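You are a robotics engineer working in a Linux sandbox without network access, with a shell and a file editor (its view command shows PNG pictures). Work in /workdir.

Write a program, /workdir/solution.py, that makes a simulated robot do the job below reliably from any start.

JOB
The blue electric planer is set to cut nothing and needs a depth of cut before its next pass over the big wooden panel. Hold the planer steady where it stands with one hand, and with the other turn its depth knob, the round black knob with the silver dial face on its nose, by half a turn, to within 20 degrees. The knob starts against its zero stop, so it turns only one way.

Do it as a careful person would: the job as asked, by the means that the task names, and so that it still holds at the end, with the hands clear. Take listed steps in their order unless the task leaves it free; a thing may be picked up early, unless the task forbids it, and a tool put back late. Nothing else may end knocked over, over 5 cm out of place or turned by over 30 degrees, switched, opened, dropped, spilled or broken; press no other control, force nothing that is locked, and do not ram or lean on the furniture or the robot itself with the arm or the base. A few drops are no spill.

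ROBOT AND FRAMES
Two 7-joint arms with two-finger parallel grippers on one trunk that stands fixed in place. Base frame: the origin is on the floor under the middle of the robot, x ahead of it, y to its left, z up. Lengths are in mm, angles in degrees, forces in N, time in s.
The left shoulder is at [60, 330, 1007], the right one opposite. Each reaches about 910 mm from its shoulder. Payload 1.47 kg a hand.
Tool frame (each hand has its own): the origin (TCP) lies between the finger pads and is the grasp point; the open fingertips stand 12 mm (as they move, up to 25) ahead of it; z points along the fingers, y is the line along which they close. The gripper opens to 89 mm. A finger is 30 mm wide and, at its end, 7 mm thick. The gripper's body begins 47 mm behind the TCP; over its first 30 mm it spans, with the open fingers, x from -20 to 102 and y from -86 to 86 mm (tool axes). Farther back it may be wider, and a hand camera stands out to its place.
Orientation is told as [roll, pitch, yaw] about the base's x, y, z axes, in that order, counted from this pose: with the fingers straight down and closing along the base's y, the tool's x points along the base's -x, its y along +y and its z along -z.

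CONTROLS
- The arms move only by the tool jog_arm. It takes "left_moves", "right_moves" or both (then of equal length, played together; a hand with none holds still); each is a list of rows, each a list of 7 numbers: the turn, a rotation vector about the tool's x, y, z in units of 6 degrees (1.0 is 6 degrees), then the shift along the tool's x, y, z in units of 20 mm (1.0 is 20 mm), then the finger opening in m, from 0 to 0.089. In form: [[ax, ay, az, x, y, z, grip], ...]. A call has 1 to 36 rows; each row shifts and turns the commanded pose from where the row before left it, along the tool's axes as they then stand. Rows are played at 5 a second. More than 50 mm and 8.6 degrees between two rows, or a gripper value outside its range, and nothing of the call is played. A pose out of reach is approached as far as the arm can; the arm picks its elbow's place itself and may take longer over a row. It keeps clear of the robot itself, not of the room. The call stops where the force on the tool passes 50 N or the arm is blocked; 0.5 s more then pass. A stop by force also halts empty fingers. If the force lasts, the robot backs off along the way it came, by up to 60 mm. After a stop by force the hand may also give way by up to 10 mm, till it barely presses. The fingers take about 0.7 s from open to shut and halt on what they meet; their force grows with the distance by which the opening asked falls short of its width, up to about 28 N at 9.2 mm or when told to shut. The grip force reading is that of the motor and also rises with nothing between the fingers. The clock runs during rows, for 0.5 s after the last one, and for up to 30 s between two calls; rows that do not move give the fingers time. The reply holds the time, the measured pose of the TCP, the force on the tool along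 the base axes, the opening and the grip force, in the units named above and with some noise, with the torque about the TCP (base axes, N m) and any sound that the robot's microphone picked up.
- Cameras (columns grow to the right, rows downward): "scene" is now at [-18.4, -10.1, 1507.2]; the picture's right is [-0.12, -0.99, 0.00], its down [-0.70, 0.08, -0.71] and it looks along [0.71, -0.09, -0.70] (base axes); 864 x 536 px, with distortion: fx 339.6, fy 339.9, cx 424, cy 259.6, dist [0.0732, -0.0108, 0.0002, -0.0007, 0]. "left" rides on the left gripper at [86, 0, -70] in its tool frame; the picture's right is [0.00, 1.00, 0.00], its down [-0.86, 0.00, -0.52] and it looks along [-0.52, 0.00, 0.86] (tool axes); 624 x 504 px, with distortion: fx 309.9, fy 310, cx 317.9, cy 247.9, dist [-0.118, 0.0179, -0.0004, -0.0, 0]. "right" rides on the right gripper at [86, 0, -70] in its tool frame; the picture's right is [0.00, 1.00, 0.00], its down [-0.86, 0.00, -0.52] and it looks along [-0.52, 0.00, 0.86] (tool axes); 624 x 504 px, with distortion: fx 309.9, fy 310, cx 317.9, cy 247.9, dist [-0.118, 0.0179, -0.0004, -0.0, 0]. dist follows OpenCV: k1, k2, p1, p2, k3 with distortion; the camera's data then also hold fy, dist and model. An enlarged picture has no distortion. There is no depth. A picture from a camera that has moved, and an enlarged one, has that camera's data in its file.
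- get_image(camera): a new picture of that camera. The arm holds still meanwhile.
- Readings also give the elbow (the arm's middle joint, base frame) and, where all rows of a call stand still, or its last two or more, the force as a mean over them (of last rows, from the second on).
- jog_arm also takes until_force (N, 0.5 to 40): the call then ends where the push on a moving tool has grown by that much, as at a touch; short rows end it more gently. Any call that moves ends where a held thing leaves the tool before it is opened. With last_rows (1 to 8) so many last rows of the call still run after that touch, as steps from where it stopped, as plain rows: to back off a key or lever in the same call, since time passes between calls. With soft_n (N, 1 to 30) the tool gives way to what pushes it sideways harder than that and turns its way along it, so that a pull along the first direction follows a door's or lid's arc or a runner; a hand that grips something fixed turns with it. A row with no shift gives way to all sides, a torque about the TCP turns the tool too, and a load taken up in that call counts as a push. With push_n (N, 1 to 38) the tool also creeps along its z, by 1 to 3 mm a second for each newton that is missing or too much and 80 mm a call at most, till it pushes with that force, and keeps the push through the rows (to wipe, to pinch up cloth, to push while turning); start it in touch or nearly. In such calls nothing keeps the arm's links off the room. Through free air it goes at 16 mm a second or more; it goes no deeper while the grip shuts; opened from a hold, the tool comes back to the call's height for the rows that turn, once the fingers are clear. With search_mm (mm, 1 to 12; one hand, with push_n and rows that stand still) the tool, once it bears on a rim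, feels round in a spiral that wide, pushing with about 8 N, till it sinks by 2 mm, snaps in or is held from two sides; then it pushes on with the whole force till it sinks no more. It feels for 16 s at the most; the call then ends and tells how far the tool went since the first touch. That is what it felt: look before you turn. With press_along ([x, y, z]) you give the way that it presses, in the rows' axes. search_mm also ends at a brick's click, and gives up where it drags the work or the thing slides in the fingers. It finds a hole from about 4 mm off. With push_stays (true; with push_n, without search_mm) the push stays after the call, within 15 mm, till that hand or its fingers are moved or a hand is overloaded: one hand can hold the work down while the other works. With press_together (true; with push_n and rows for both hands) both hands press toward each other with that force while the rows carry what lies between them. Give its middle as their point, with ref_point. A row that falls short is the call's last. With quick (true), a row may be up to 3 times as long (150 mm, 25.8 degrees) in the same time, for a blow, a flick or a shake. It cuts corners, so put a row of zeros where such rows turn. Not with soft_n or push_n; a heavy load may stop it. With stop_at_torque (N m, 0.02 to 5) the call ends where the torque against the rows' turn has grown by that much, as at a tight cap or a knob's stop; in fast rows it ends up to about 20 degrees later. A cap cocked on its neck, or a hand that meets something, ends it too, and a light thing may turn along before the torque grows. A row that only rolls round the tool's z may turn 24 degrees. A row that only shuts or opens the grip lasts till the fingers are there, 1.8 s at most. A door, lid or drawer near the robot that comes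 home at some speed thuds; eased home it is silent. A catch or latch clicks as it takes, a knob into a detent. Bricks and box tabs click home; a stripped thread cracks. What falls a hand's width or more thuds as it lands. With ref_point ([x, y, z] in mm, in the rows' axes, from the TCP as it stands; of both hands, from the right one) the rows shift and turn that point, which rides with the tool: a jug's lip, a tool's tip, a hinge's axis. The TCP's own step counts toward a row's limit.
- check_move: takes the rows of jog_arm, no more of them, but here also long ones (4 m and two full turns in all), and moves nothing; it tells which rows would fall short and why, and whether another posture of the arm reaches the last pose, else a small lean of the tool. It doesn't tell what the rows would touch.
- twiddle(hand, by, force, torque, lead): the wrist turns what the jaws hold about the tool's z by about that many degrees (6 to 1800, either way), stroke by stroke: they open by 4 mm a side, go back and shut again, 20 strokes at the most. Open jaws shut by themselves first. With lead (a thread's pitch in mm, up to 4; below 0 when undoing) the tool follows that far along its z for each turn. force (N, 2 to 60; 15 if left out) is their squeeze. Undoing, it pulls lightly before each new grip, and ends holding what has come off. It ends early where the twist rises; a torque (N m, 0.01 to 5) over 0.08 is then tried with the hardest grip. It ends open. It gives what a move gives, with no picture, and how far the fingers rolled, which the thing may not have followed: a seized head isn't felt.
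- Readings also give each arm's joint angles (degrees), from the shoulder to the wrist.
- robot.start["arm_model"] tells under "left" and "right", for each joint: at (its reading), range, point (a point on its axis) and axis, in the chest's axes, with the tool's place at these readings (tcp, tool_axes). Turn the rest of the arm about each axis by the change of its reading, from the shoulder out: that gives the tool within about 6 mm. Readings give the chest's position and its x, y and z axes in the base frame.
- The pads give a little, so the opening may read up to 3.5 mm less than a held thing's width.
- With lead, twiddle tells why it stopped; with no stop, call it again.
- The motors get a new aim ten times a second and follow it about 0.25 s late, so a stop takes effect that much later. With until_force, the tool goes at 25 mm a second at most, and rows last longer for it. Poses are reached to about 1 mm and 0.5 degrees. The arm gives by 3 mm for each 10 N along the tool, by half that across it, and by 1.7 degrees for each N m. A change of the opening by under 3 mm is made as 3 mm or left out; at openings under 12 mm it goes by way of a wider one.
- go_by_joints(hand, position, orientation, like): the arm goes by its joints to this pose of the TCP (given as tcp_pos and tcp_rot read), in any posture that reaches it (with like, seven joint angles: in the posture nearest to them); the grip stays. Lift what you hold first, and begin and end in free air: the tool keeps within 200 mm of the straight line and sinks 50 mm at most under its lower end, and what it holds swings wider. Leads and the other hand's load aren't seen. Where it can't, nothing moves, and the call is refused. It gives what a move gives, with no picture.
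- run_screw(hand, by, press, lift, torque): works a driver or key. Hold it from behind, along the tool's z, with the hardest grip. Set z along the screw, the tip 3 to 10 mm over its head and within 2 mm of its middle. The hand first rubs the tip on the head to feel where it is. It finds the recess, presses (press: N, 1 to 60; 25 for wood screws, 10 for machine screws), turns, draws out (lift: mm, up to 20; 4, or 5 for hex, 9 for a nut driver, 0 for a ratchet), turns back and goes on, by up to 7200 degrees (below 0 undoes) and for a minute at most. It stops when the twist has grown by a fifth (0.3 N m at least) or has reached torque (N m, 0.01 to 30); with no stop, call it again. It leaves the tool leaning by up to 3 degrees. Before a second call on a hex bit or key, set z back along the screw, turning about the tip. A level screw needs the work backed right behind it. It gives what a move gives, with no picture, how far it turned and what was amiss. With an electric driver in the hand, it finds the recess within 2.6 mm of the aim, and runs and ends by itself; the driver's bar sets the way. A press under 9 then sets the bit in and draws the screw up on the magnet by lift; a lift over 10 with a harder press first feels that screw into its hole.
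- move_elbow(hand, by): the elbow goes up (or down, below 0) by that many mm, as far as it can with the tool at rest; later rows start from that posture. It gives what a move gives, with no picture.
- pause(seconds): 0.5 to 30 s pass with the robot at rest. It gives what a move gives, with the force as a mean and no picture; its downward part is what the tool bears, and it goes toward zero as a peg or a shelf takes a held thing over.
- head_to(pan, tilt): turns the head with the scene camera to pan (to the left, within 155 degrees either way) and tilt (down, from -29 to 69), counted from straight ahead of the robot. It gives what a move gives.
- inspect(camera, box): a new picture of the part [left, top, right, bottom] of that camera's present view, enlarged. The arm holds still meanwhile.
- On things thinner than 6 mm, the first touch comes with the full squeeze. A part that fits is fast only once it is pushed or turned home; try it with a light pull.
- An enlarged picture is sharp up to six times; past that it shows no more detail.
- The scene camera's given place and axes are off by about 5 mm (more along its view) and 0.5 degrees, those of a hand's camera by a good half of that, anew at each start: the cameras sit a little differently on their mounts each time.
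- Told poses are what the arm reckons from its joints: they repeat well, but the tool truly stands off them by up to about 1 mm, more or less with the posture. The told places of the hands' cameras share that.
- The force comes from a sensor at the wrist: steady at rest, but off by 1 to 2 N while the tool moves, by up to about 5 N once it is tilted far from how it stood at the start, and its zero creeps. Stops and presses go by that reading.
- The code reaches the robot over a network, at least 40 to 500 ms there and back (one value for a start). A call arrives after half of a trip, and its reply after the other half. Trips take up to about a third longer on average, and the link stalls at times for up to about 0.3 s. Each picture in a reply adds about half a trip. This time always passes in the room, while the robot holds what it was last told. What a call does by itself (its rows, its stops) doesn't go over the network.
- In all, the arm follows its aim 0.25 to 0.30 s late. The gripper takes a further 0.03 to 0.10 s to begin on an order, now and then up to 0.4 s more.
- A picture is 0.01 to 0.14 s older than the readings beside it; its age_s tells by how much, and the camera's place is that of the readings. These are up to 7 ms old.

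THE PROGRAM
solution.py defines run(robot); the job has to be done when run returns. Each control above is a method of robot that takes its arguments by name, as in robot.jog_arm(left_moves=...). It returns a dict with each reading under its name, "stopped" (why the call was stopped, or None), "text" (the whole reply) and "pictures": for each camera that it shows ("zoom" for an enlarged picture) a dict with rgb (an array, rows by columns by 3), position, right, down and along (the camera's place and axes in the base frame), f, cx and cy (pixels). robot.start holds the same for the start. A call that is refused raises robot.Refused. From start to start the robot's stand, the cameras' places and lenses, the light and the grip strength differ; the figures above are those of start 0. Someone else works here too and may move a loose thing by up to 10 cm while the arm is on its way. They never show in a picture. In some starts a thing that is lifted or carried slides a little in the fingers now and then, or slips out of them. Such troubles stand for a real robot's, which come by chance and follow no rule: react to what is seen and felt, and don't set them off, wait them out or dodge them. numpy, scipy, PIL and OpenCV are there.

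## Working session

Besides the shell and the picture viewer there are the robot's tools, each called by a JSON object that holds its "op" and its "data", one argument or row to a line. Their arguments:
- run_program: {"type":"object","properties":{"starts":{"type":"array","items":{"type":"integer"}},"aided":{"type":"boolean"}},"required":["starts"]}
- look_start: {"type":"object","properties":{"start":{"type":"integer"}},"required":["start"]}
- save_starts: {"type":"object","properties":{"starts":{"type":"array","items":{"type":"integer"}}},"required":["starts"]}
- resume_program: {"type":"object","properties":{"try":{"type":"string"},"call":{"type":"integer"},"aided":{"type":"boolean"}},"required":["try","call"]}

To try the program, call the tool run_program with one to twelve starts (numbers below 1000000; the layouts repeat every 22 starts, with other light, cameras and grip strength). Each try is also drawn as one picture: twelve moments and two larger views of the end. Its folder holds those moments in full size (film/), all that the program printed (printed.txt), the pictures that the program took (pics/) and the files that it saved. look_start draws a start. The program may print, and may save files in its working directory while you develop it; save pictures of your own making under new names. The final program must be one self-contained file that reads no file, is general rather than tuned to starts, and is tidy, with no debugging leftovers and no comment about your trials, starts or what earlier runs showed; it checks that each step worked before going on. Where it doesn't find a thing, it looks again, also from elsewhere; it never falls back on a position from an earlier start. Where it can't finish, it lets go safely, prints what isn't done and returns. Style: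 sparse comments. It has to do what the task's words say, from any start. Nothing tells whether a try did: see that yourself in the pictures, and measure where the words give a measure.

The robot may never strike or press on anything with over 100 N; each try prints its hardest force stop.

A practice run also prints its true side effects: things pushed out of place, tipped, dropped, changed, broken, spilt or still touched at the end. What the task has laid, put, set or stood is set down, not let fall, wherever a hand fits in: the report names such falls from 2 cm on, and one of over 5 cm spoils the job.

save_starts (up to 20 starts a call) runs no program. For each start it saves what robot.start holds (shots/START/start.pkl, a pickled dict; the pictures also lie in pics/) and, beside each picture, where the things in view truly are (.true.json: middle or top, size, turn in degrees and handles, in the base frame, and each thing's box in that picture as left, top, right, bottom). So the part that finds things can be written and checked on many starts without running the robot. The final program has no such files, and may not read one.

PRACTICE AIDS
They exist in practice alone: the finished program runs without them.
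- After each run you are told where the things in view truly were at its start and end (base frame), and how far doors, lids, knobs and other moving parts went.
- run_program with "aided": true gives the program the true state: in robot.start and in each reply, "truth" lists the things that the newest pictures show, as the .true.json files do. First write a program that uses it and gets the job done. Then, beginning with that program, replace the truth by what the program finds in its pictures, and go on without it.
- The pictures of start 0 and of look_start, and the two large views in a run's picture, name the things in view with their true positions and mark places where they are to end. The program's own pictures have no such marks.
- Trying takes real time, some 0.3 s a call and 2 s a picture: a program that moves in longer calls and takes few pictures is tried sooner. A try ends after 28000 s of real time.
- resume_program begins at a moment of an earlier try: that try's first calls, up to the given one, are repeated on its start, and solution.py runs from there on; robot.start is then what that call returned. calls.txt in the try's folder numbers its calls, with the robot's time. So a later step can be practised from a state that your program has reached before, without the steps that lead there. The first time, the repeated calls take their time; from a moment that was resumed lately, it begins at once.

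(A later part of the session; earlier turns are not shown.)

View /workdir/pics/m_scene.png

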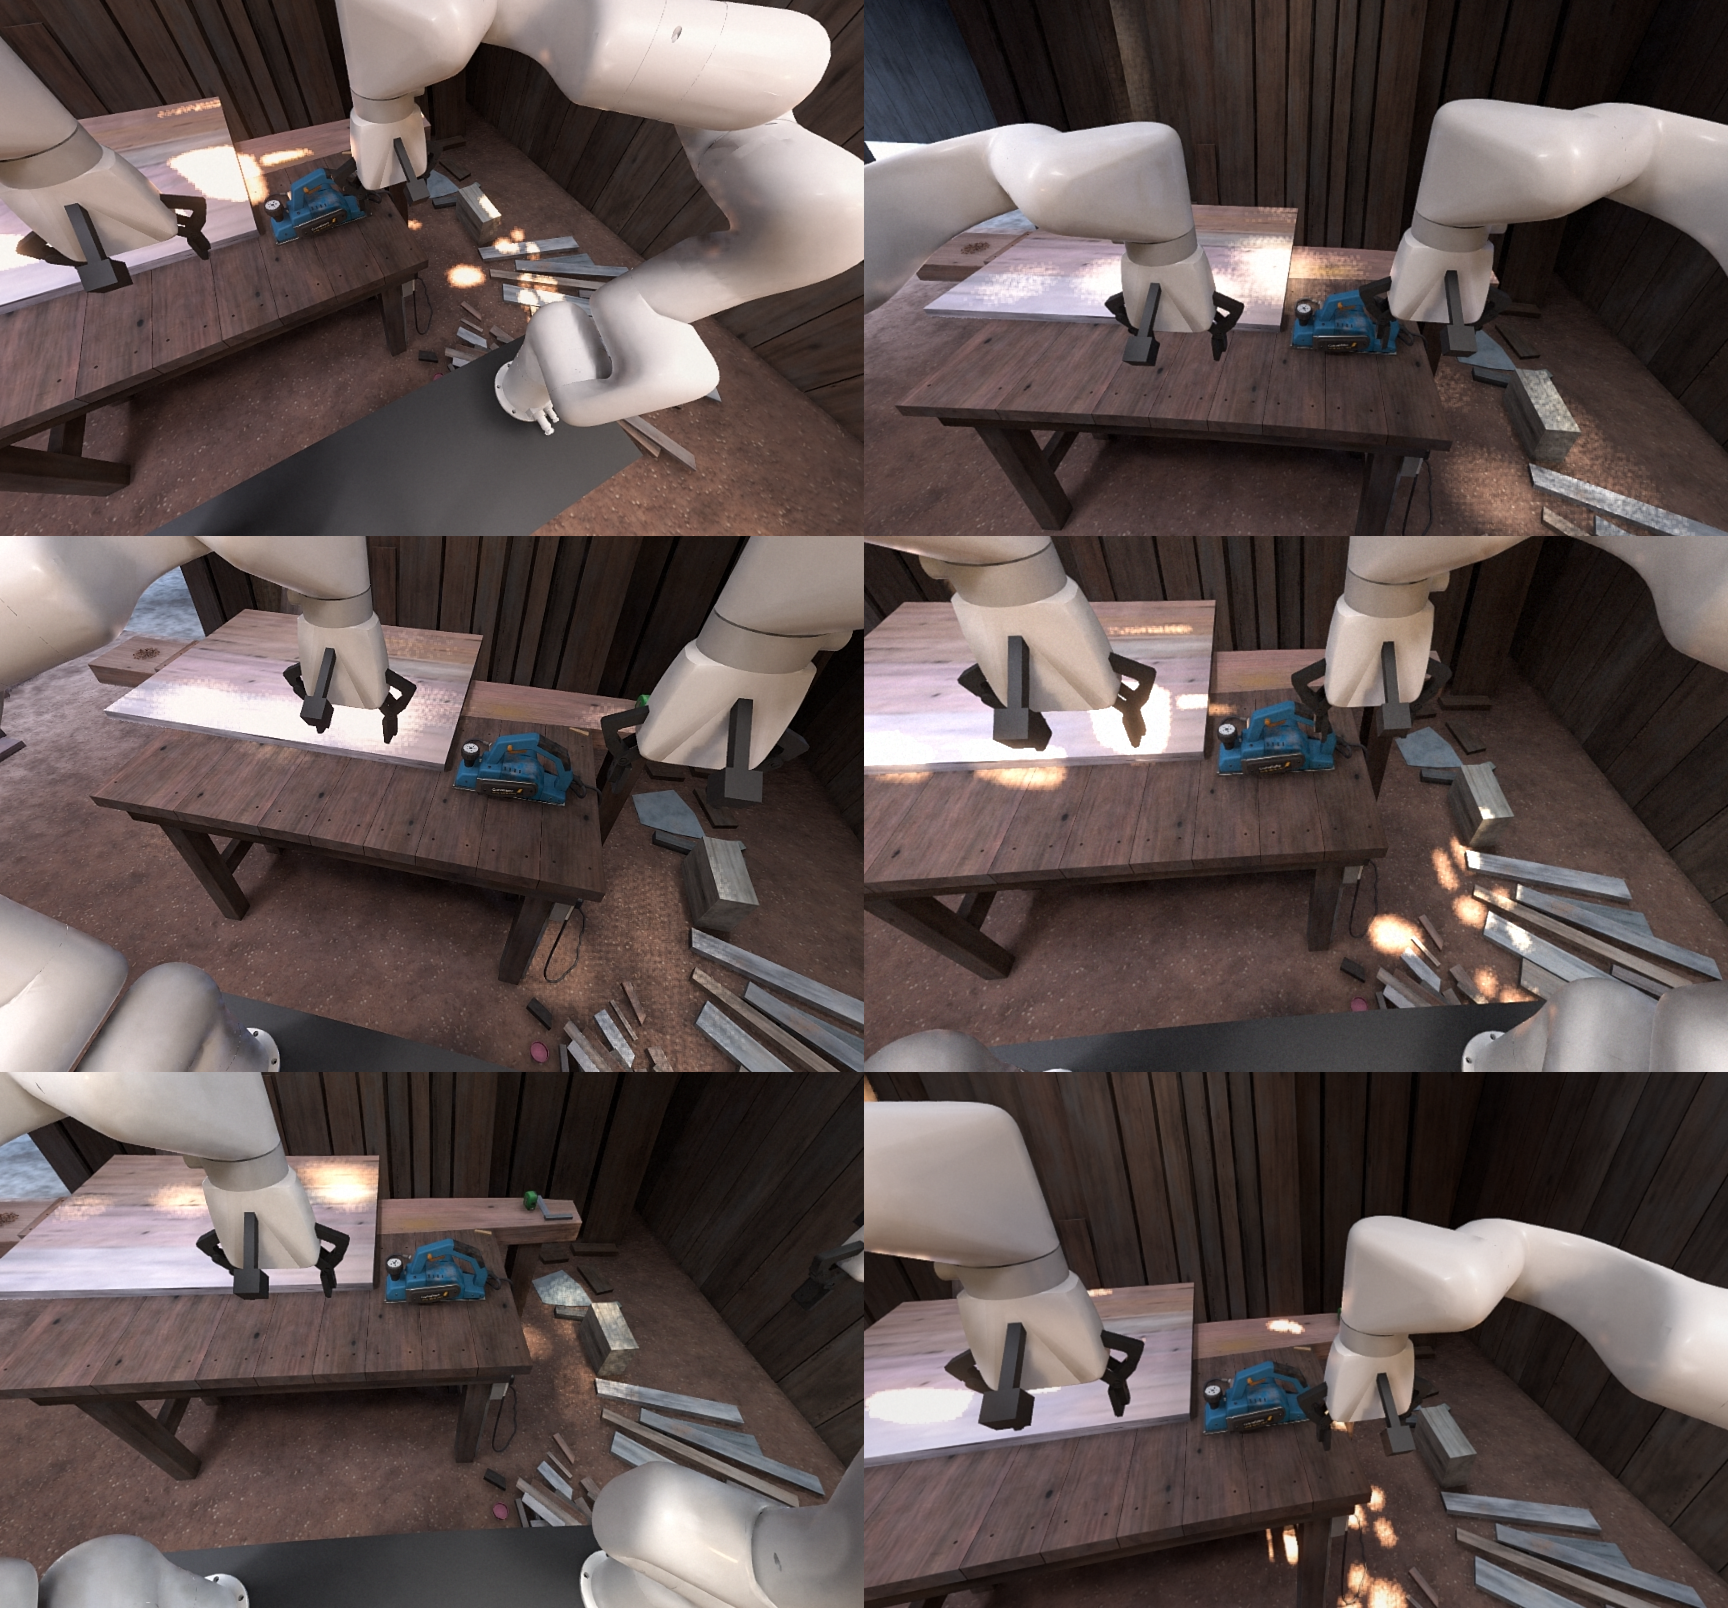

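```bash
mkdir -p /workdir/dev; cd /workdir/dev; cat > kin.py <<'E'
import numpy as np, pickle
from scipy.spatial.transform import Rotation as Rot
from scipy.optimize import least_squares
np.set_printoptions(suppress=True,precision=1,linewidth=200)
R0=np.diag([-1.,1,-1])
def rpy2R(r): return Rot.from_euler('xyz',r,degrees=True).as_matrix()@R0
def R2rpy(R): return Rot.from_matrix(R@R0.T).as_euler('xyz',degrees=True)
S=pickle.load(open('/workdir/shots/0/start.pkl','rb'))
def rod(a,t):
    K=np.array([[0,-a[2],a[1]],[a[2],0,-a[0]],[-a[1],a[0],0]])
    return np.eye(3)+np.sin(t)*K+(1-np.cos(t))*K@K
class Arm:
    def __init__(s,hand,start=S):
        m=start['arm_model'][hand]; c=np.array(start['chest position'])
        s.at=np.array(m['at']); s.rng=np.array(m['range']); s.pt=np.array(m['point'])+c
        s.ax=np.array(m['axis']); s.ax/=np.linalg.norm(s.ax,axis=1)[:,None]
        s.tcp=np.array(m['tcp'])+c; s.R=np.array(m['tool_axes']).T
    def fk(s,q,pts=False):
        R=np.eye(3); t=np.zeros(3); P=[]
        for i in range(7):
            P.append(R@s.pt[i]+t)
            Ri=rod(s.ax[i],np.radians(q[i]-s.at[i])); ti=s.pt[i]-Ri@s.pt[i]
            t=R@ti+t; R=R@Ri
        if pts: return np.array(P)
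        return R@s.tcp+t,R@s.R
    def ik(s,p,R,q0=None):
        q0=s.at if q0 is None else q0
        def f(q):
            a,B=s.fk(q); return np.r_[a-p,200*Rot.from_matrix(B@R.T).as_rotvec(),0.002*(q-q0)]
        r=least_squares(f,np.clip(q0,s.rng[:,0]+1,s.rng[:,1]-1),bounds=(s.rng[:,0],s.rng[:,1]),max_nfev=100)
        return r.x,np.linalg.norm(r.fun[:6])
    def stretch(s,p,R):
        # shoulder-to-wrist distance at the best roll of the last joint
        z=R[:,2]; c=p-z*247; d=s.pt[0]-c; h=d@z; r=np.linalg.norm(d-h*z)
        return np.hypot(h,r-76)
E
python3 -c "
from kin import *
for h in ['left','right']:
    A=Arm(h); P=A.pt; print(np.linalg.norm(P[3]-P[0]),np.linalg.norm(P[4]-P[3]),A.tcp-P[4])
A=Arm('left')
for k in [(779,33),(779,133),(729,83),(879,33),(779,-67)]:
    print(k)
    for tilt in [0,20,30,45,60,75]:
        print('  tilt',tilt,[int(A.stretch(np.r_[k,865],rpy2R([0,-tilt,yaw]))) for yaw in range(-120,91,15)])
"
```

```text
297.69475977920746 351.16459103958647 [  51.9  -55.4 -246.8]
297.70759143831043 351.14126786807617 [  59.1   47.5 -246.8]
(779, 33)
  tilt 0 [709, 709, 709, 709, 709, 709, 709, 709, 709, 709, 709, 709, 709, 709, 709]
  tilt 20 [723, 701, 679, 659, 643, 631, 625, 625, 631, 642, 659, 678, 700, 723, 745]
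  tilt 30 [732, 699, 667, 638, 614, 598, 590, 590, 598, 614, 637, 666, 698, 732, 764]
  tilt 45 [746, 699, 654, 613, 581, 560, 550, 550, 560, 581, 613, 653, 699, 746, 791]
  tilt 60 [761, 704, 648, 599, 561, 540, 533, 533, 539, 561, 598, 647, 703, 761, 816]
  tilt 75 [776, 712, 649, 595, 554, 533, 536, 536, 533, 554, 594, 649, 711, 775, 837]
(779, 133)
  tilt 0 [677, 677, 677, 677, 677, 677, 677, 677, 677, 677, 677, 677, 677, 677, 677]
  tilt 20 [702, 680, 657, 636, 618, 604, 595, 592, 596, 604, 618, 637, 658, 680, 703]
  tilt 30 [716, 683, 650, 619, 593, 573, 561, 557, 561, 573, 594, 620, 651, 684, 717]
  tilt 45 [737, 690, 643, 600, 563, 537, 522, 517, 522, 538, 565, 602, 645, 692, 739]
  tilt 60 [757, 700, 643, 590, 546, 516, 502, 500, 503, 517, 547, 592, 645, 703, 759]
  tilt 75 [775, 712, 648, 588, 540, 508, 500, 510, 500, 509, 541, 591, 650, 714, 778]
(729, 83)
  tilt 0 [645, 645, 645, 645, 645, 645, 645, 645, 645, 645, 645, 645, 645, 645, 645]
  tilt 20 [663, 640, 618, 597, 581, 568, 562, 561, 566, 576, 592, 611, 633, 656, 678]
  tilt 30 [673, 640, 607, 578, 553, 536, 526, 525, 532, 547, 570, 598, 630, 664, 696]
  tilt 45 [690, 643, 597, 555, 521, 498, 487, 485, 494, 513, 544, 584, 629, 676, 722]
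  tilt 60 [708, 650, 594, 542, 502, 478, 469, 468, 473, 493, 529, 577, 633, 691, 746]
  tilt 75 [724, 660, 597, 540, 496, 471, 471, 475, 469, 486, 525, 579, 641, 705, 767]
(879, 33)
  tilt 0 [801, 801, 801, 801, 801, 801, 801, 801, 801, 801, 801, 801, 801, 801, 801]
  tilt 20 [819, 796, 774, 754, 738, 726, 719, 718, 723, 733, 748, 767, 789, 811, 834]
  tilt 30 [829, 796, 764, 734, 710, 693, 684, 682, 689, 704, 725, 753, 785, 818, 850]
  tilt 45 [845, 798, 752, 711, 678, 656, 645, 643, 651, 670, 699, 738, 782, 829, 875]
  tilt 60 [861, 803, 747, 697, 659, 635, 625, 625, 630, 649, 683, 729, 784, 841, 898]
  tilt 75 [875, 811, 749, 693, 651, 627, 625, 629, 624, 640, 677, 728, 789, 853, 916]
(779, -67)
  tilt 0 [752, 752, 752, 752, 752, 752, 752, 752, 752, 752, 752, 752, 752, 752, 752]
  tilt 20 [756, 734, 713, 694, 680, 671, 668, 670, 679, 692, 710, 730, 753, 776, 797]
  tilt 30 [760, 727, 696, 670, 650, 637, 632, 636, 647, 666, 692, 723, 755, 789, 819]
  tilt 45 [768, 722, 678, 641, 614, 598, 593, 597, 611, 637, 672, 715, 761, 808, 852]
  tilt 60 [778, 721, 668, 623, 593, 578, 575, 577, 590, 618, 661, 713, 770, 827, 881]
  tilt 75 [789, 726, 666, 617, 585, 574, 582, 575, 582, 611, 658, 716, 780, 844, 903]
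```

```bash
cd /workdir; cat > dev/base.py <<'E'
import numpy as np, pickle, cv2
from scipy.spatial.transform import Rotation as Rot
np.set_printoptions(suppress=True,precision=1,linewidth=200)
R0=np.diag([-1.,1,-1])
def rpy2R(r): return Rot.from_euler('xyz',r,degrees=True).as_matrix()@R0
def R2rpy(R): return Rot.from_matrix(R@R0.T).as_euler('xyz',degrees=True)
def Rz(a): return Rot.from_euler('z',a,degrees=True).as_matrix()
def tool(tilt,yaw,roll=0): return rpy2R([0,-tilt,yaw])@Rz(roll)
class B:
    def __init__(s,robot):
        s.r=robot; s.last=robot.start; s.log=[]
    def call(s,name,**k):
        r=getattr(s.r,name)(**k)
        if 'left_tcp_pos' in r: s.last=r
        return r
    def pose(s,h): return np.array(s.last[h+'_tcp_pos']),rpy2R(s.last[h+'_tcp_rot'])
    def rows(s,h,way,grip=0.089,mm=40,deg=8):
        p,R=s.pose(h); out=[]
        for p1,R1 in way:
            p1=np.array(p1,float); p0,Ra=p,R
            rv=Rot.from_matrix(Ra.T@R1).as_rotvec()
            n=max(1,int(np.ceil(max(np.linalg.norm(p1-p0)/mm,np.degrees(np.linalg.norm(rv))/deg))))
            for i in range(1,n+1):
                pn=p0+(p1-p0)*i/n; Rn=Ra@Rot.from_rotvec(rv*i/n).as_matrix()
                out.append([*map(float,np.degrees(rv/n)/6),*map(float,R.T@(pn-p)/20),grip]); p,R=pn,Rn
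        return out
    def go(s,h,p,R,grip=0.089,mm=40,deg=8,**k):
        return s.path(h,[(p,R)],grip,mm,deg,**k)
    def path(s,h,way,grip=0.089,mm=40,deg=8,**k):
        rows=s.rows(h,way,grip,mm,deg)
        for i in range(0,len(rows),36):
            r=s.call('jog_arm',**{h+'_moves':rows[i:i+36]},**k)
            if r['stopped']: break
        q,Q=s.pose(h); p,R=way[-1]
        print(h,'t',r['time'],'at',q,'err',q-p,round(np.degrees(Rot.from_matrix(Q.T@R).magnitude()),1),'J',r[h+'_joint angles'],'F',r[h+'_wrist_force'],'T',r[h+'_ft_torque'],'w',r[h+'_width'],r['stopped'],list(r.get('pictures',{})))
        return r
    def snap(s,cam,tag,box=None):
        r=s.call('get_image',camera=cam) if box is None else s.call('inspect',camera=cam,box=box)
        pic=r['pictures'][cam if box is None else 'zoom']
        pickle.dump({'pic':pic,'truth':r.get('truth'),'read':{k:v for k,v in s.last.items() if k!='pictures'}},open(tag+'.pkl','wb'))
        return pic
def project(pic,P):
    d=np.atleast_2d(P)-pic['position']; x,y,z=d@pic['right'],d@pic['down'],d@pic['along']
    x,y=x/z,y/z; k=pic.get('dist',np.zeros(5)); r2=x*x+y*y; g=1+k[0]*r2+k[1]*r2*r2+k[4]*r2**3
    return np.c_[pic['cx']+pic['f']*(x*g+2*k[2]*x*y+k[3]*(r2+2*x*x)),pic['cy']+pic.get('fy',pic['f'])*(y*g+k[2]*(r2+2*y*y)+2*k[3]*x*y)]
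E
cat dev/base.py > solution.py; cat >> solution.py <<'E'
def run(robot):
    b=B(robot); print(robot.start.get('truth'))
    K=np.array([779,133,862.])
    r=b.go('right',[380,-450,1130],tool(0,0)); print(r['text'])
    r=b.call('head_to',pan=0,tilt=40); print(r['text'], list(r['pictures']))
    pic=b.snap('scene','s0')
    u=project(pic,[798,4,849])[0]
    b.snap('scene','s1',[int(u[0]-80),int(u[1]-50),int(u[0]+80),int(u[1]+50)])
    b.go('left',[600,10,960],tool(20,0)); b.snap('left','l0')
    b.go('left',[620,10,1000],tool(0,0)); b.snap('left','l1')
    b.go('left',[620,100,1100],tool(20,-20,-90))
    b.go('left',[720,10,1080],tool(45,0,-180)); b.snap('left','l2')
    b.go('left',[760,133,980],tool(45,-20,-180)); pic=b.snap('left','l3')
    u=project(pic,K)[0]
    b.snap('left','l4',[int(u[0]-62),int(u[1]-50),int(u[0]+62),int(u[1]+50)])
    b.go('left',[740,230,920],tool(60,-70,-180)); b.snap('left','l5')
    b.snap('scene','s2')
E
```

```text
(no output)
```

{"op": "run_program", "data": {
  "starts": [0],
  "aided": true
}}

```text
start 0: the program ran to its end; ended at 22 s after 17 calls; force stops 0; side effects: none; picture: runs/003_start0/film.png
truly, at the start (base frame, mm): electric planer middle [798.0, 4.0, 849.0], turned -90.0 degrees; planer depth knob middle [779.0, 133.0, 854.0], turned to 0.0 degrees (shut 0.0, open 300.0)
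truly, at the end (base frame, mm): electric planer middle [798.0, 4.0, 849.0], turned -90.0 degrees; planer depth knob middle [779.0, 133.0, 854.0], turned to 0.0 degrees (shut 0.0, open 300.0); planer front shoe middle [779.0, 136.0, 765.0], slid to 0.0 (shut 0.0, open 2.0); planer lock-on button middle [761.0, 40.0, 905.0], slid to -0.0 (shut 0.0, open 4.0); planer drum middle [779.0, 77.0, 785.0], turned to -0.1 degrees (shut 0.0, open 360.0); planer trigger middle [779.0, 18.0, 892.0], slid to -0.0 (shut 0.0, open 7.0); taped cord splice middle [932.0, 77.0, 767.0], turned 65.0 degrees; planer cord middle [834.0, -81.0, 777.0]
truly, parts that move: planer depth knob turns from 0 (shut) to 300 (open) degrees: 0 at the start, 0 to 0 on the way, 0 at the end; planer lock-on button slides from 0 (shut) to 4 (open) mm: -0 at the start, -0 to -0 on the way, -0 at the end; planer trigger slides from 0 (shut) to 7 (open) mm: -0 at the start, -0 to -0 on the way, -0 at the end; planer front shoe slides from 0 (shut) to 2 (open) mm: 0 at the start, 0 to 0 on the way, 0 at the end; planer drum turns from 0 (shut) to 360 (open) degrees: -0.1 at the start, -0.1 to -0.1 on the way, -0.1 at the end
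[-0.03, 0.0, -0.01] w 88.8 None []
time: 2.5
left_tcp_pos: [352.9, 169.7, 1121.3]
left_tcp_rot: [0.0, 0.0, 0.0]
left_wrist_force: [-0.2, 0.3, 0.1]
left_ft_torque: [-0.03, -0.02, -0.01]
left_width: 88.8
left_grip_force: 0.0
left_joint angles: [74.6, -33.4, -31.3, 116.4, -16.6, 92.9, -133.1]
left_elbow: [53.1, 457.0, 1276.0]
right_tcp_pos: [380.0, -449.8, 1130.3]
right_tcp_rot: [0.2, 0.1, 0.1]
right_wrist_force: [0.0, 0.2, 0.1]
right_ft_torque: [-0.03, 0.0, -0.01]
right_width: 88.8
right_grip_force: 0.1
right_joint angles: [52.3, -43.7, -44.0, 111.8, -29.1, 101.1, -168.9]
right_elbow: [-18.0, -491.0, 1245.2]
right joints allow a turn about the tool's z of: [360.0, -50.0]
chest position: [0.1, -0.1, 1007.0]
chest axes: [[1.0, 0.0, 0.0], [0.0, 1.0, -0.0001], [0.0, 0.0001, 1.0]]
head pan, tilt: [-6.9, 44.6]
time: 3.9
left_tcp_pos: [352.8, 169.5, 1121.3]
left_tcp_rot: [0.0, 0.0, 0.0]
left_wrist_force: [0.1, 0.2, 0.1]
left_ft_torque: [-0.03, 0.02, 0.0]
left_width: 88.8
left_grip_force: 0.1
left_joint angles: [74.6, -33.4, -31.3, 116.4, -16.6, 92.9, -133.1]
left_elbow: [53.2, 456.0, 1275.9]
right_tcp_pos: [380.0, -449.7, 1130.3]
right_tcp_rot: [0.0, 0.1, 0.0]
right_wrist_force: [0.0, 0.0, 0.0]
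right_ft_torque: [-0.01, 0.01, 0.0]
right_width: 88.8
right_grip_force: 0.1
right_joint angles: [52.1, -43.6, -43.9, 111.9, -29.1, 101.1, -168.9]
right_elbow: [-18.8, -490.0, 1245.1]
chest position: [0.1, -0.2, 1007.0]
chest axes: [[1.0, 0.0, 0.0], [0.0, 1.0, 0.0], [0.0, 0.0, 1.0]]
head pan, tilt: [0.0, 40.0] []
left t 7.2 at [600.6  11.  958.9] err [ 0.6  1.  -1.1] 0.3 J [69.7, 24.8, -42.3, 99.0, 8.0, 45.4, -151.8] F [0.3, 0.0, 0.9] T [-0.02, 0.1, 0.0] w 88.8 None []
left t 9.0 at [ 619.1    9.3 1001. ] err [-0.9 -0.7  1. ] 0.4 J [47.9, 40.7, -32.8, 58.6, 21.0, 85.7, -160.1] F [-0.3, 0.0, -0.2] T [-0.01, -0.05, 0.0] w 88.8 None []
left t 12.1 at [ 619.8   99.8 1100.2] err [-0.2 -0.2  0.2] 0.2 J [70.5, 14.9, -55.3, 90.2, 14.3, 61.5, -96.3] F [0.3, 0.2, 0.2] T [-0.04, 0.05, -0.01] w 88.8 None []
left t 15.8 at [ 719.6   10.  1080.2] err [-0.4  0.   0.2] 0.3 J [78.4, 46.8, -71.4, 82.6, 36.8, 37.1, 10.8] F [0.4, -0.1, 1.2] T [0.0, 0.16, 0.04] w 88.8 None []
left t 18.1 at [759.5 133.9 980.9] err [-0.5  0.9  0.9] 0.4 J [49.4, 33.5, -38.8, 95.0, 59.6, 19.9, -46.6] F [0.3, 0.1, 0.7] T [0.02, 0.11, -0.02] w 88.8 None []
left t 21.1 at [740.4 229.9 919.7] err [ 0.4 -0.1 -0.3] 0.3 J [6.6, 40.6, -18.7, 84.9, 80.7, 71.0, -117.9] F [0.5, 0.2, -0.3] T [-0.04, 0.01, -0.06] w 88.8 None []
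```

```bash
cd /workdir; ls -R runs/003_start0 | head -60; cat runs/003_start0/calls.txt | cut -c1-200
```

```text
runs/003_start0:
calls.txt
film
film.png
l0.pkl
l1.pkl
l2.pkl
l3.pkl
l4.pkl
l5.pkl
pics
printed.txt
s0.pkl
s1.pkl
s2.pkl
solution.py

runs/003_start0/film:
00_0s.png
01_4s.png
02_4s.png
03_9s.png
04_9s.png
05_16s.png
06_16s.png
07_21s.png
08_21s.png
09_22s.png
10_22s.png
11_22s.png

runs/003_start0/pics:
000_left.json
000_left.png
000_right.json
000_right.png
000_scene.json
000_scene.png
003_scene.json
003_scene.png
004_zoom.json
004_zoom.png
006_left.json
006_left.png
008_left.json
008_left.png
013_left.json
013_left.png
015_left.json
015_left.png
016_zoom.json
016_zoom.png
019_left.json
019_left.png
020_scene.json
020_scene.png
1 2.5 s jog_arm
2 3.9 s head_to
3 4.1 s get_image
4 4.5 s inspect
5 7.2 s jog_arm
6 7.4 s get_image
7 9.0 s jog_arm
8 9.2 s get_image
9 12.1 s jog_arm
10 15.8 s jog_arm
11 16.1 s get_image
12 18.1 s jog_arm
13 18.3 s get_image
14 18.6 s inspect
15 21.1 s jog_arm
16 21.3 s get_image
17 21.6 s get_image
```

View /workdir/runs/003_start0/film.png

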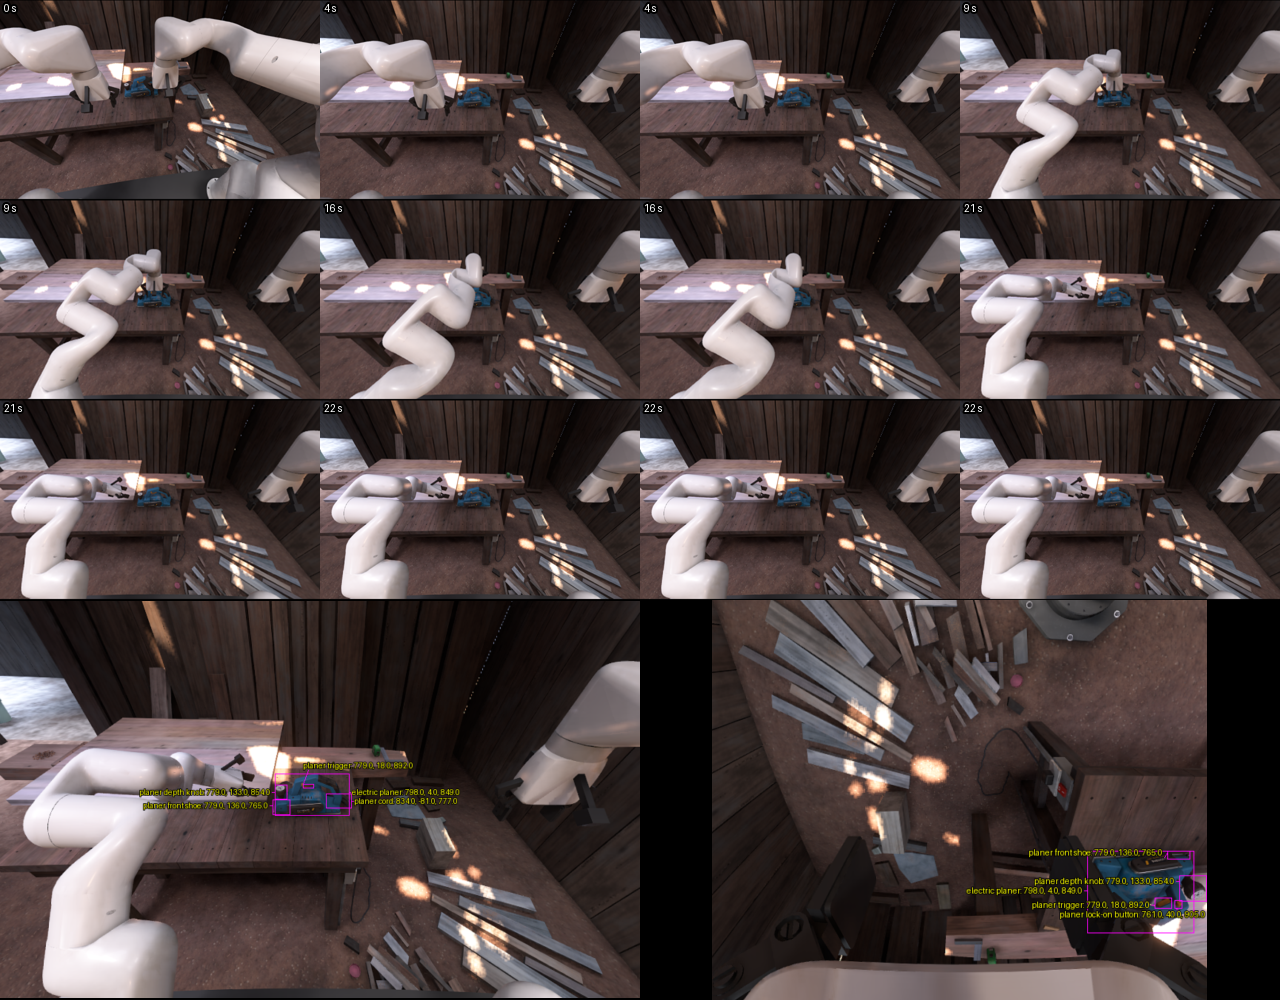

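```bash
cd /workdir; cat > dev/mont.py <<'E'
import sys
from PIL import Image, ImageDraw
def mont(files,out,cols=2,scale=1,crop=None):
    ims=[Image.open(f).convert('RGB') if isinstance(f,str) else Image.fromarray(f) for f in files]
    if crop: ims=[i.crop(crop) for i in ims]
    ims=[i.resize((int(i.width*scale),int(i.height*scale)),Image.LANCZOS) for i in ims]
    w=max(i.width for i in ims); h=max(i.height for i in ims); rows=-(-len(ims)//cols)
    W=Image.new('RGB',(w*cols,h*rows))
    for k,i in enumerate(ims): W.paste(i,(w*(k%cols),h*(k//cols)))
    W.save(out)
if __name__=='__main__': mont(sys.argv[4:],sys.argv[1],int(sys.argv[2]),float(sys.argv[3]))
E
cd runs/003_start0/pics; python3 /workdir/dev/mont.py /workdir/pics/m.png 3 1 006_left.png 008_left.png 013_left.png 015_left.png 019_left.png; cat 004_zoom.json 016_zoom.json; file *zoom.png
```

```text
{"position": [-14.2, -0.1, 1514.1], "right": [-0.0002, -1.0, 0.0], "down": [-0.6424, 0.0001, -0.7663], "along": [0.7663, -0.0002, -0.6424], "f": 1831.0, "cx": 442.4, "cy": 293.3, "age_s": 0.022}{"position": [770.5, 129.2, 1091.0], "right": [-0.343, -0.9393, -0.0062], "down": [-0.9121, 0.3346, -0.2367], "along": [0.2243, -0.0755, -0.9716], "f": 1519.1, "cx": 351.9, "cy": -74.3, "age_s": 0.04}bash: file: command not found
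```

View /workdir/pics/m.png

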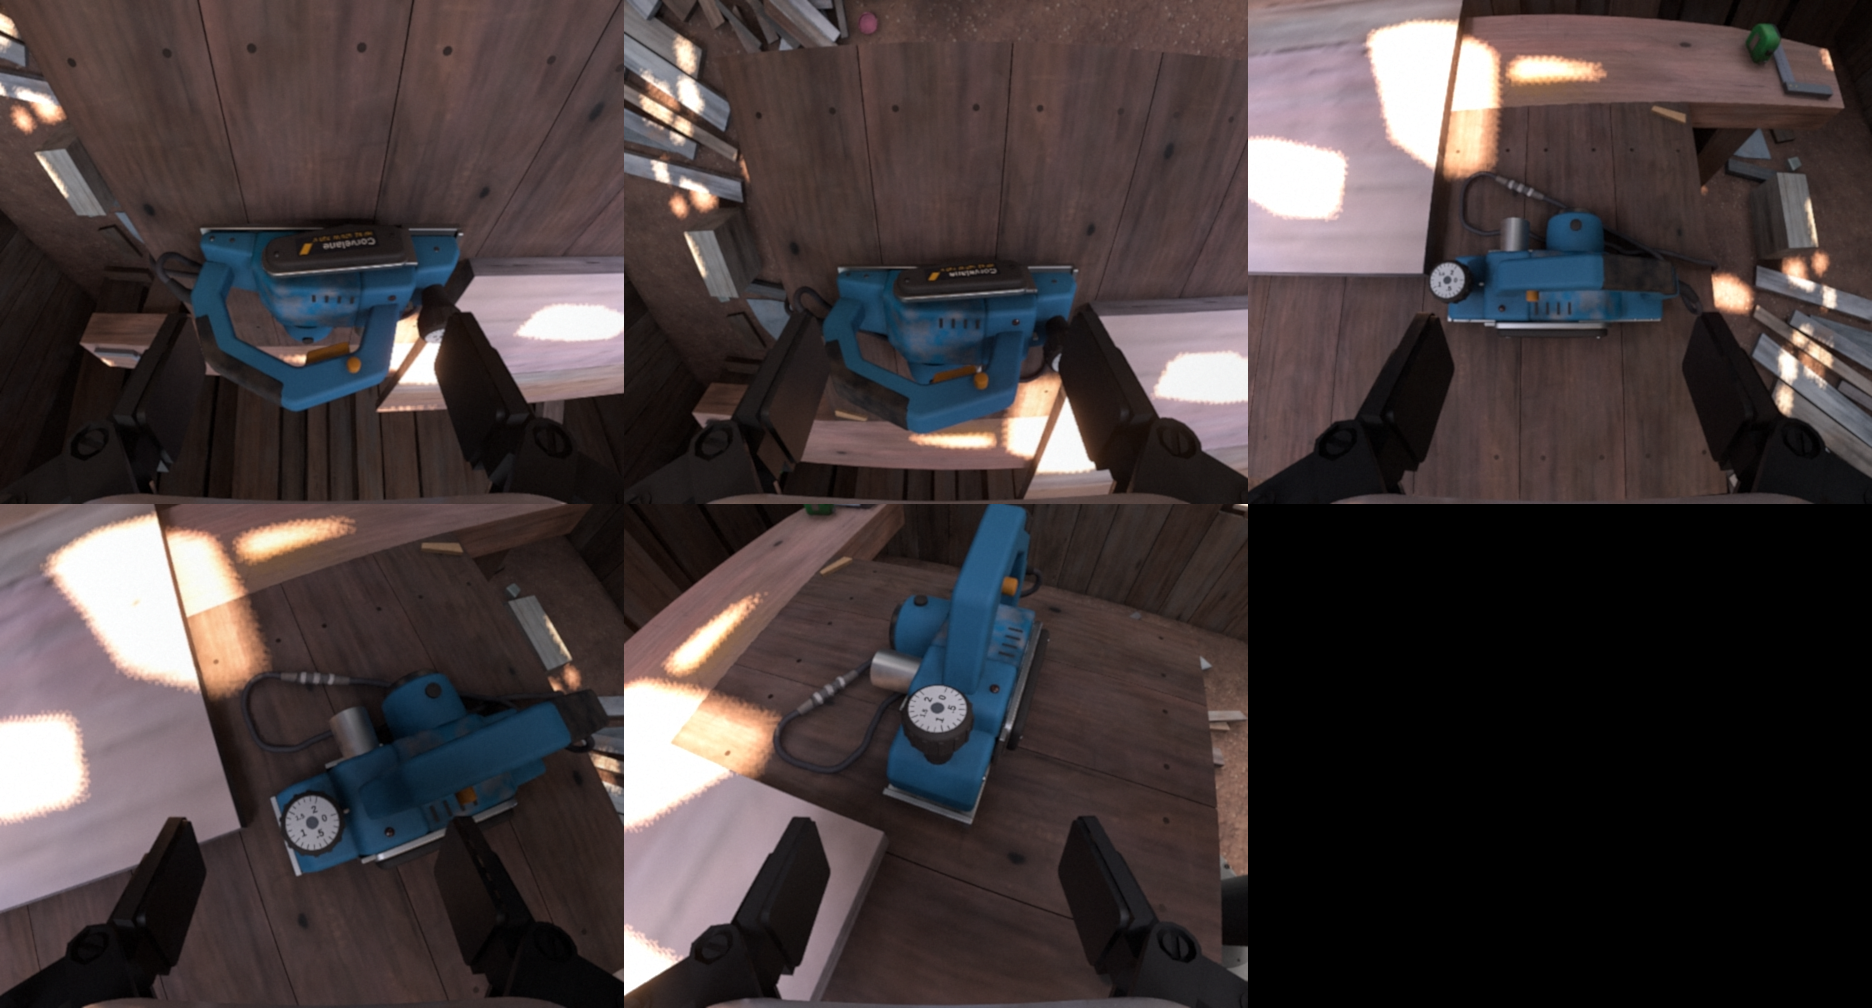

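View /workdir/runs/003_start0/pics/004_zoom.png

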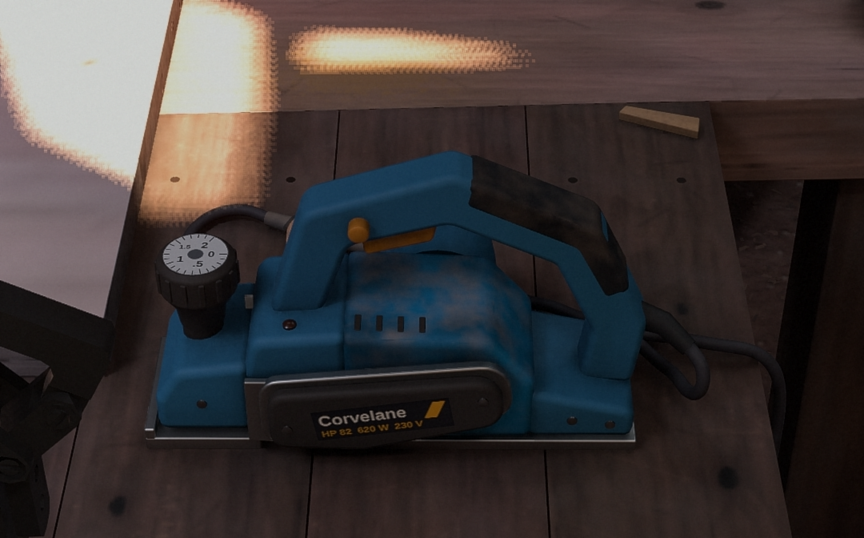

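View /workdir/runs/003_start0/pics/016_zoom.png

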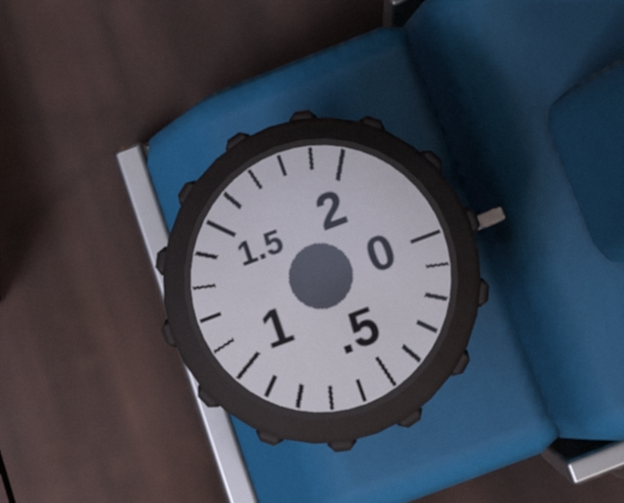

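```bash
cd /workdir/dev; cat > rect.py <<'E'
from base import *
from mont import mont
def load(f): return pickle.load(open(f,'rb'))['pic']
def rect(pic,O,U,V,ur,vr,s=3,grid=20,gain=1.6):
    u=np.arange(ur[0],ur[1],np.sign(ur[1]-ur[0])/s); v=np.arange(vr[0],vr[1],np.sign(vr[1]-vr[0])/s)
    P=np.array(O)+u[None,:,None]*np.array(U)+v[:,None,None]*np.array(V)
    m=project(pic,P.reshape(-1,3)).reshape(len(v),len(u),2).astype(np.float32)
    im=cv2.remap(pic['rgb'],m[...,0],m[...,1],cv2.INTER_CUBIC)
    im=(255*(im/255.)**(1/gain)).astype(np.uint8)
    if grid:
        ov=im.copy()
        for a in range(int(min(ur))//grid*grid,int(max(ur))+1,grid):
            x=int(abs(a-ur[0])*s); cv2.line(ov,(x,0),(x,len(v)),(255,255,0),1); cv2.putText(im,str(a),(x+1,10),0,.35,(255,255,0))
        for a in range(int(min(vr))//grid*grid,int(max(vr))+1,grid):
            y=int(abs(a-vr[0])*s); cv2.line(ov,(0,y),(len(u),y),(255,255,0),1); cv2.putText(im,str(a),(1,y-1),0,.35,(255,255,0))
        im=cv2.addWeighted(im,.75,ov,.25,0)
    return im
E
python3 -c "
from rect import *
d='../runs/003_start0/'
a=rect(load(d+'l0.pkl'),[765,133,0],[0,-1,0],[0,0,1],(-40,320),(960,740),2.6)
b=rect(load(d+'s1.pkl'),[765,133,0],[0,-1,0],[0,0,1],(-40,320),(960,740),2.6)
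c=rect(load(d+'l2.pkl'),[779,133,925],[0,-1,0],[1,0,0],(-40,320),(120,-100),2.6)
e=rect(load(d+'l4.pkl'),[779,133,870],[0,-1,0],[1,0,0],(-40,40),(40,-40),7,10)
mont([a,b,c,e],'../pics/m.png',2)
"
```

```text
(no output)
```

View /workdir/pics/m.png

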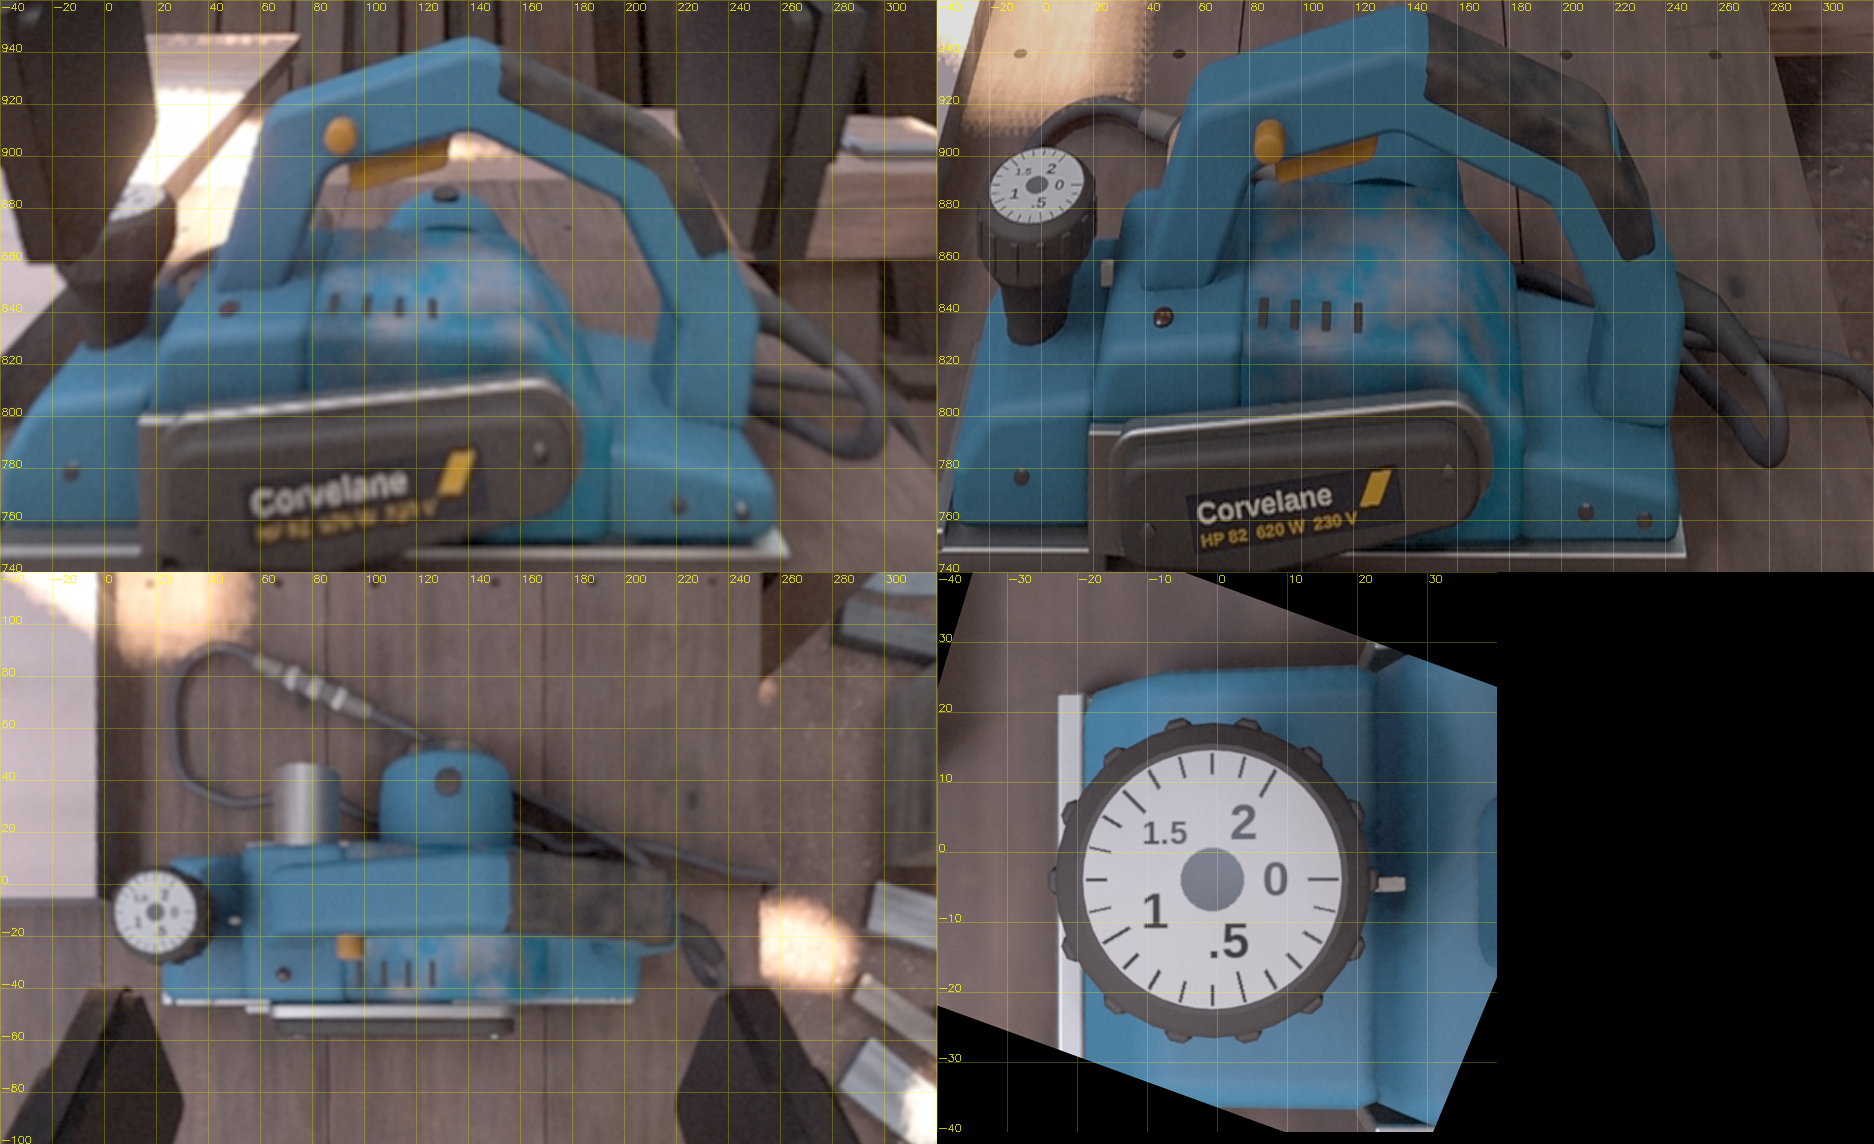

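```bash
cd /workdir; cat dev/base.py > solution.py; cat >> solution.py <<'E'
def zoom(b,cam,tag,P,half):
    pic=b.snap(cam,tag+'f'); u=project(pic,P)[0]
    return b.snap(cam,tag,[int(u[0]-half*1.24),int(u[1]-half),int(u[0]+half*1.24),int(u[1]+half)])
def run(robot):
    b=B(robot)
    K=np.array([729,33,862.])
    b.go('left',[400,300,1100],tool(0,0))
    b.go('right',[500,-140,1000],tool(59,0))
    b.go('right',[640,-140,935],tool(59,0)); b.snap('right','r0')
    zoom(b,'right','r1',[729,-140,897],80)
    b.go('right',[640,10,895],tool(59,0)); zoom(b,'right','r2',K,80)
    b.go('right',[520,-20,1000],tool(59,0))
    b.go('left',[600,200,1100],tool(20,-20,-90))
    b.go('left',[729,83,1000],tool(45,-90,-180))
    zoom(b,'right','r3',[729,120,1040],120)
    b.go('left',[729,83,1000],tool(45,-90,-180),grip=0.045)
    b.go('left',[729,83,1000],tool(45,-90,-180),grip=0.045)
    zoom(b,'right','r4',[729,120,1040],120)
    b.go('left',[729,83,1000],tool(0,-90,-180) if 0 else tool(45,-90,-90),grip=0.045)
    zoom(b,'right','r5',[729,120,1040],120)
    b.go('left',[729,83,1000],tool(45,-90,-90),grip=0.065)
    b.go('left',[729,83,1000],tool(45,-90,-90),grip=0.065)
    zoom(b,'right','r6',[729,120,1040],120)
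E
```

```text
(no output)
```

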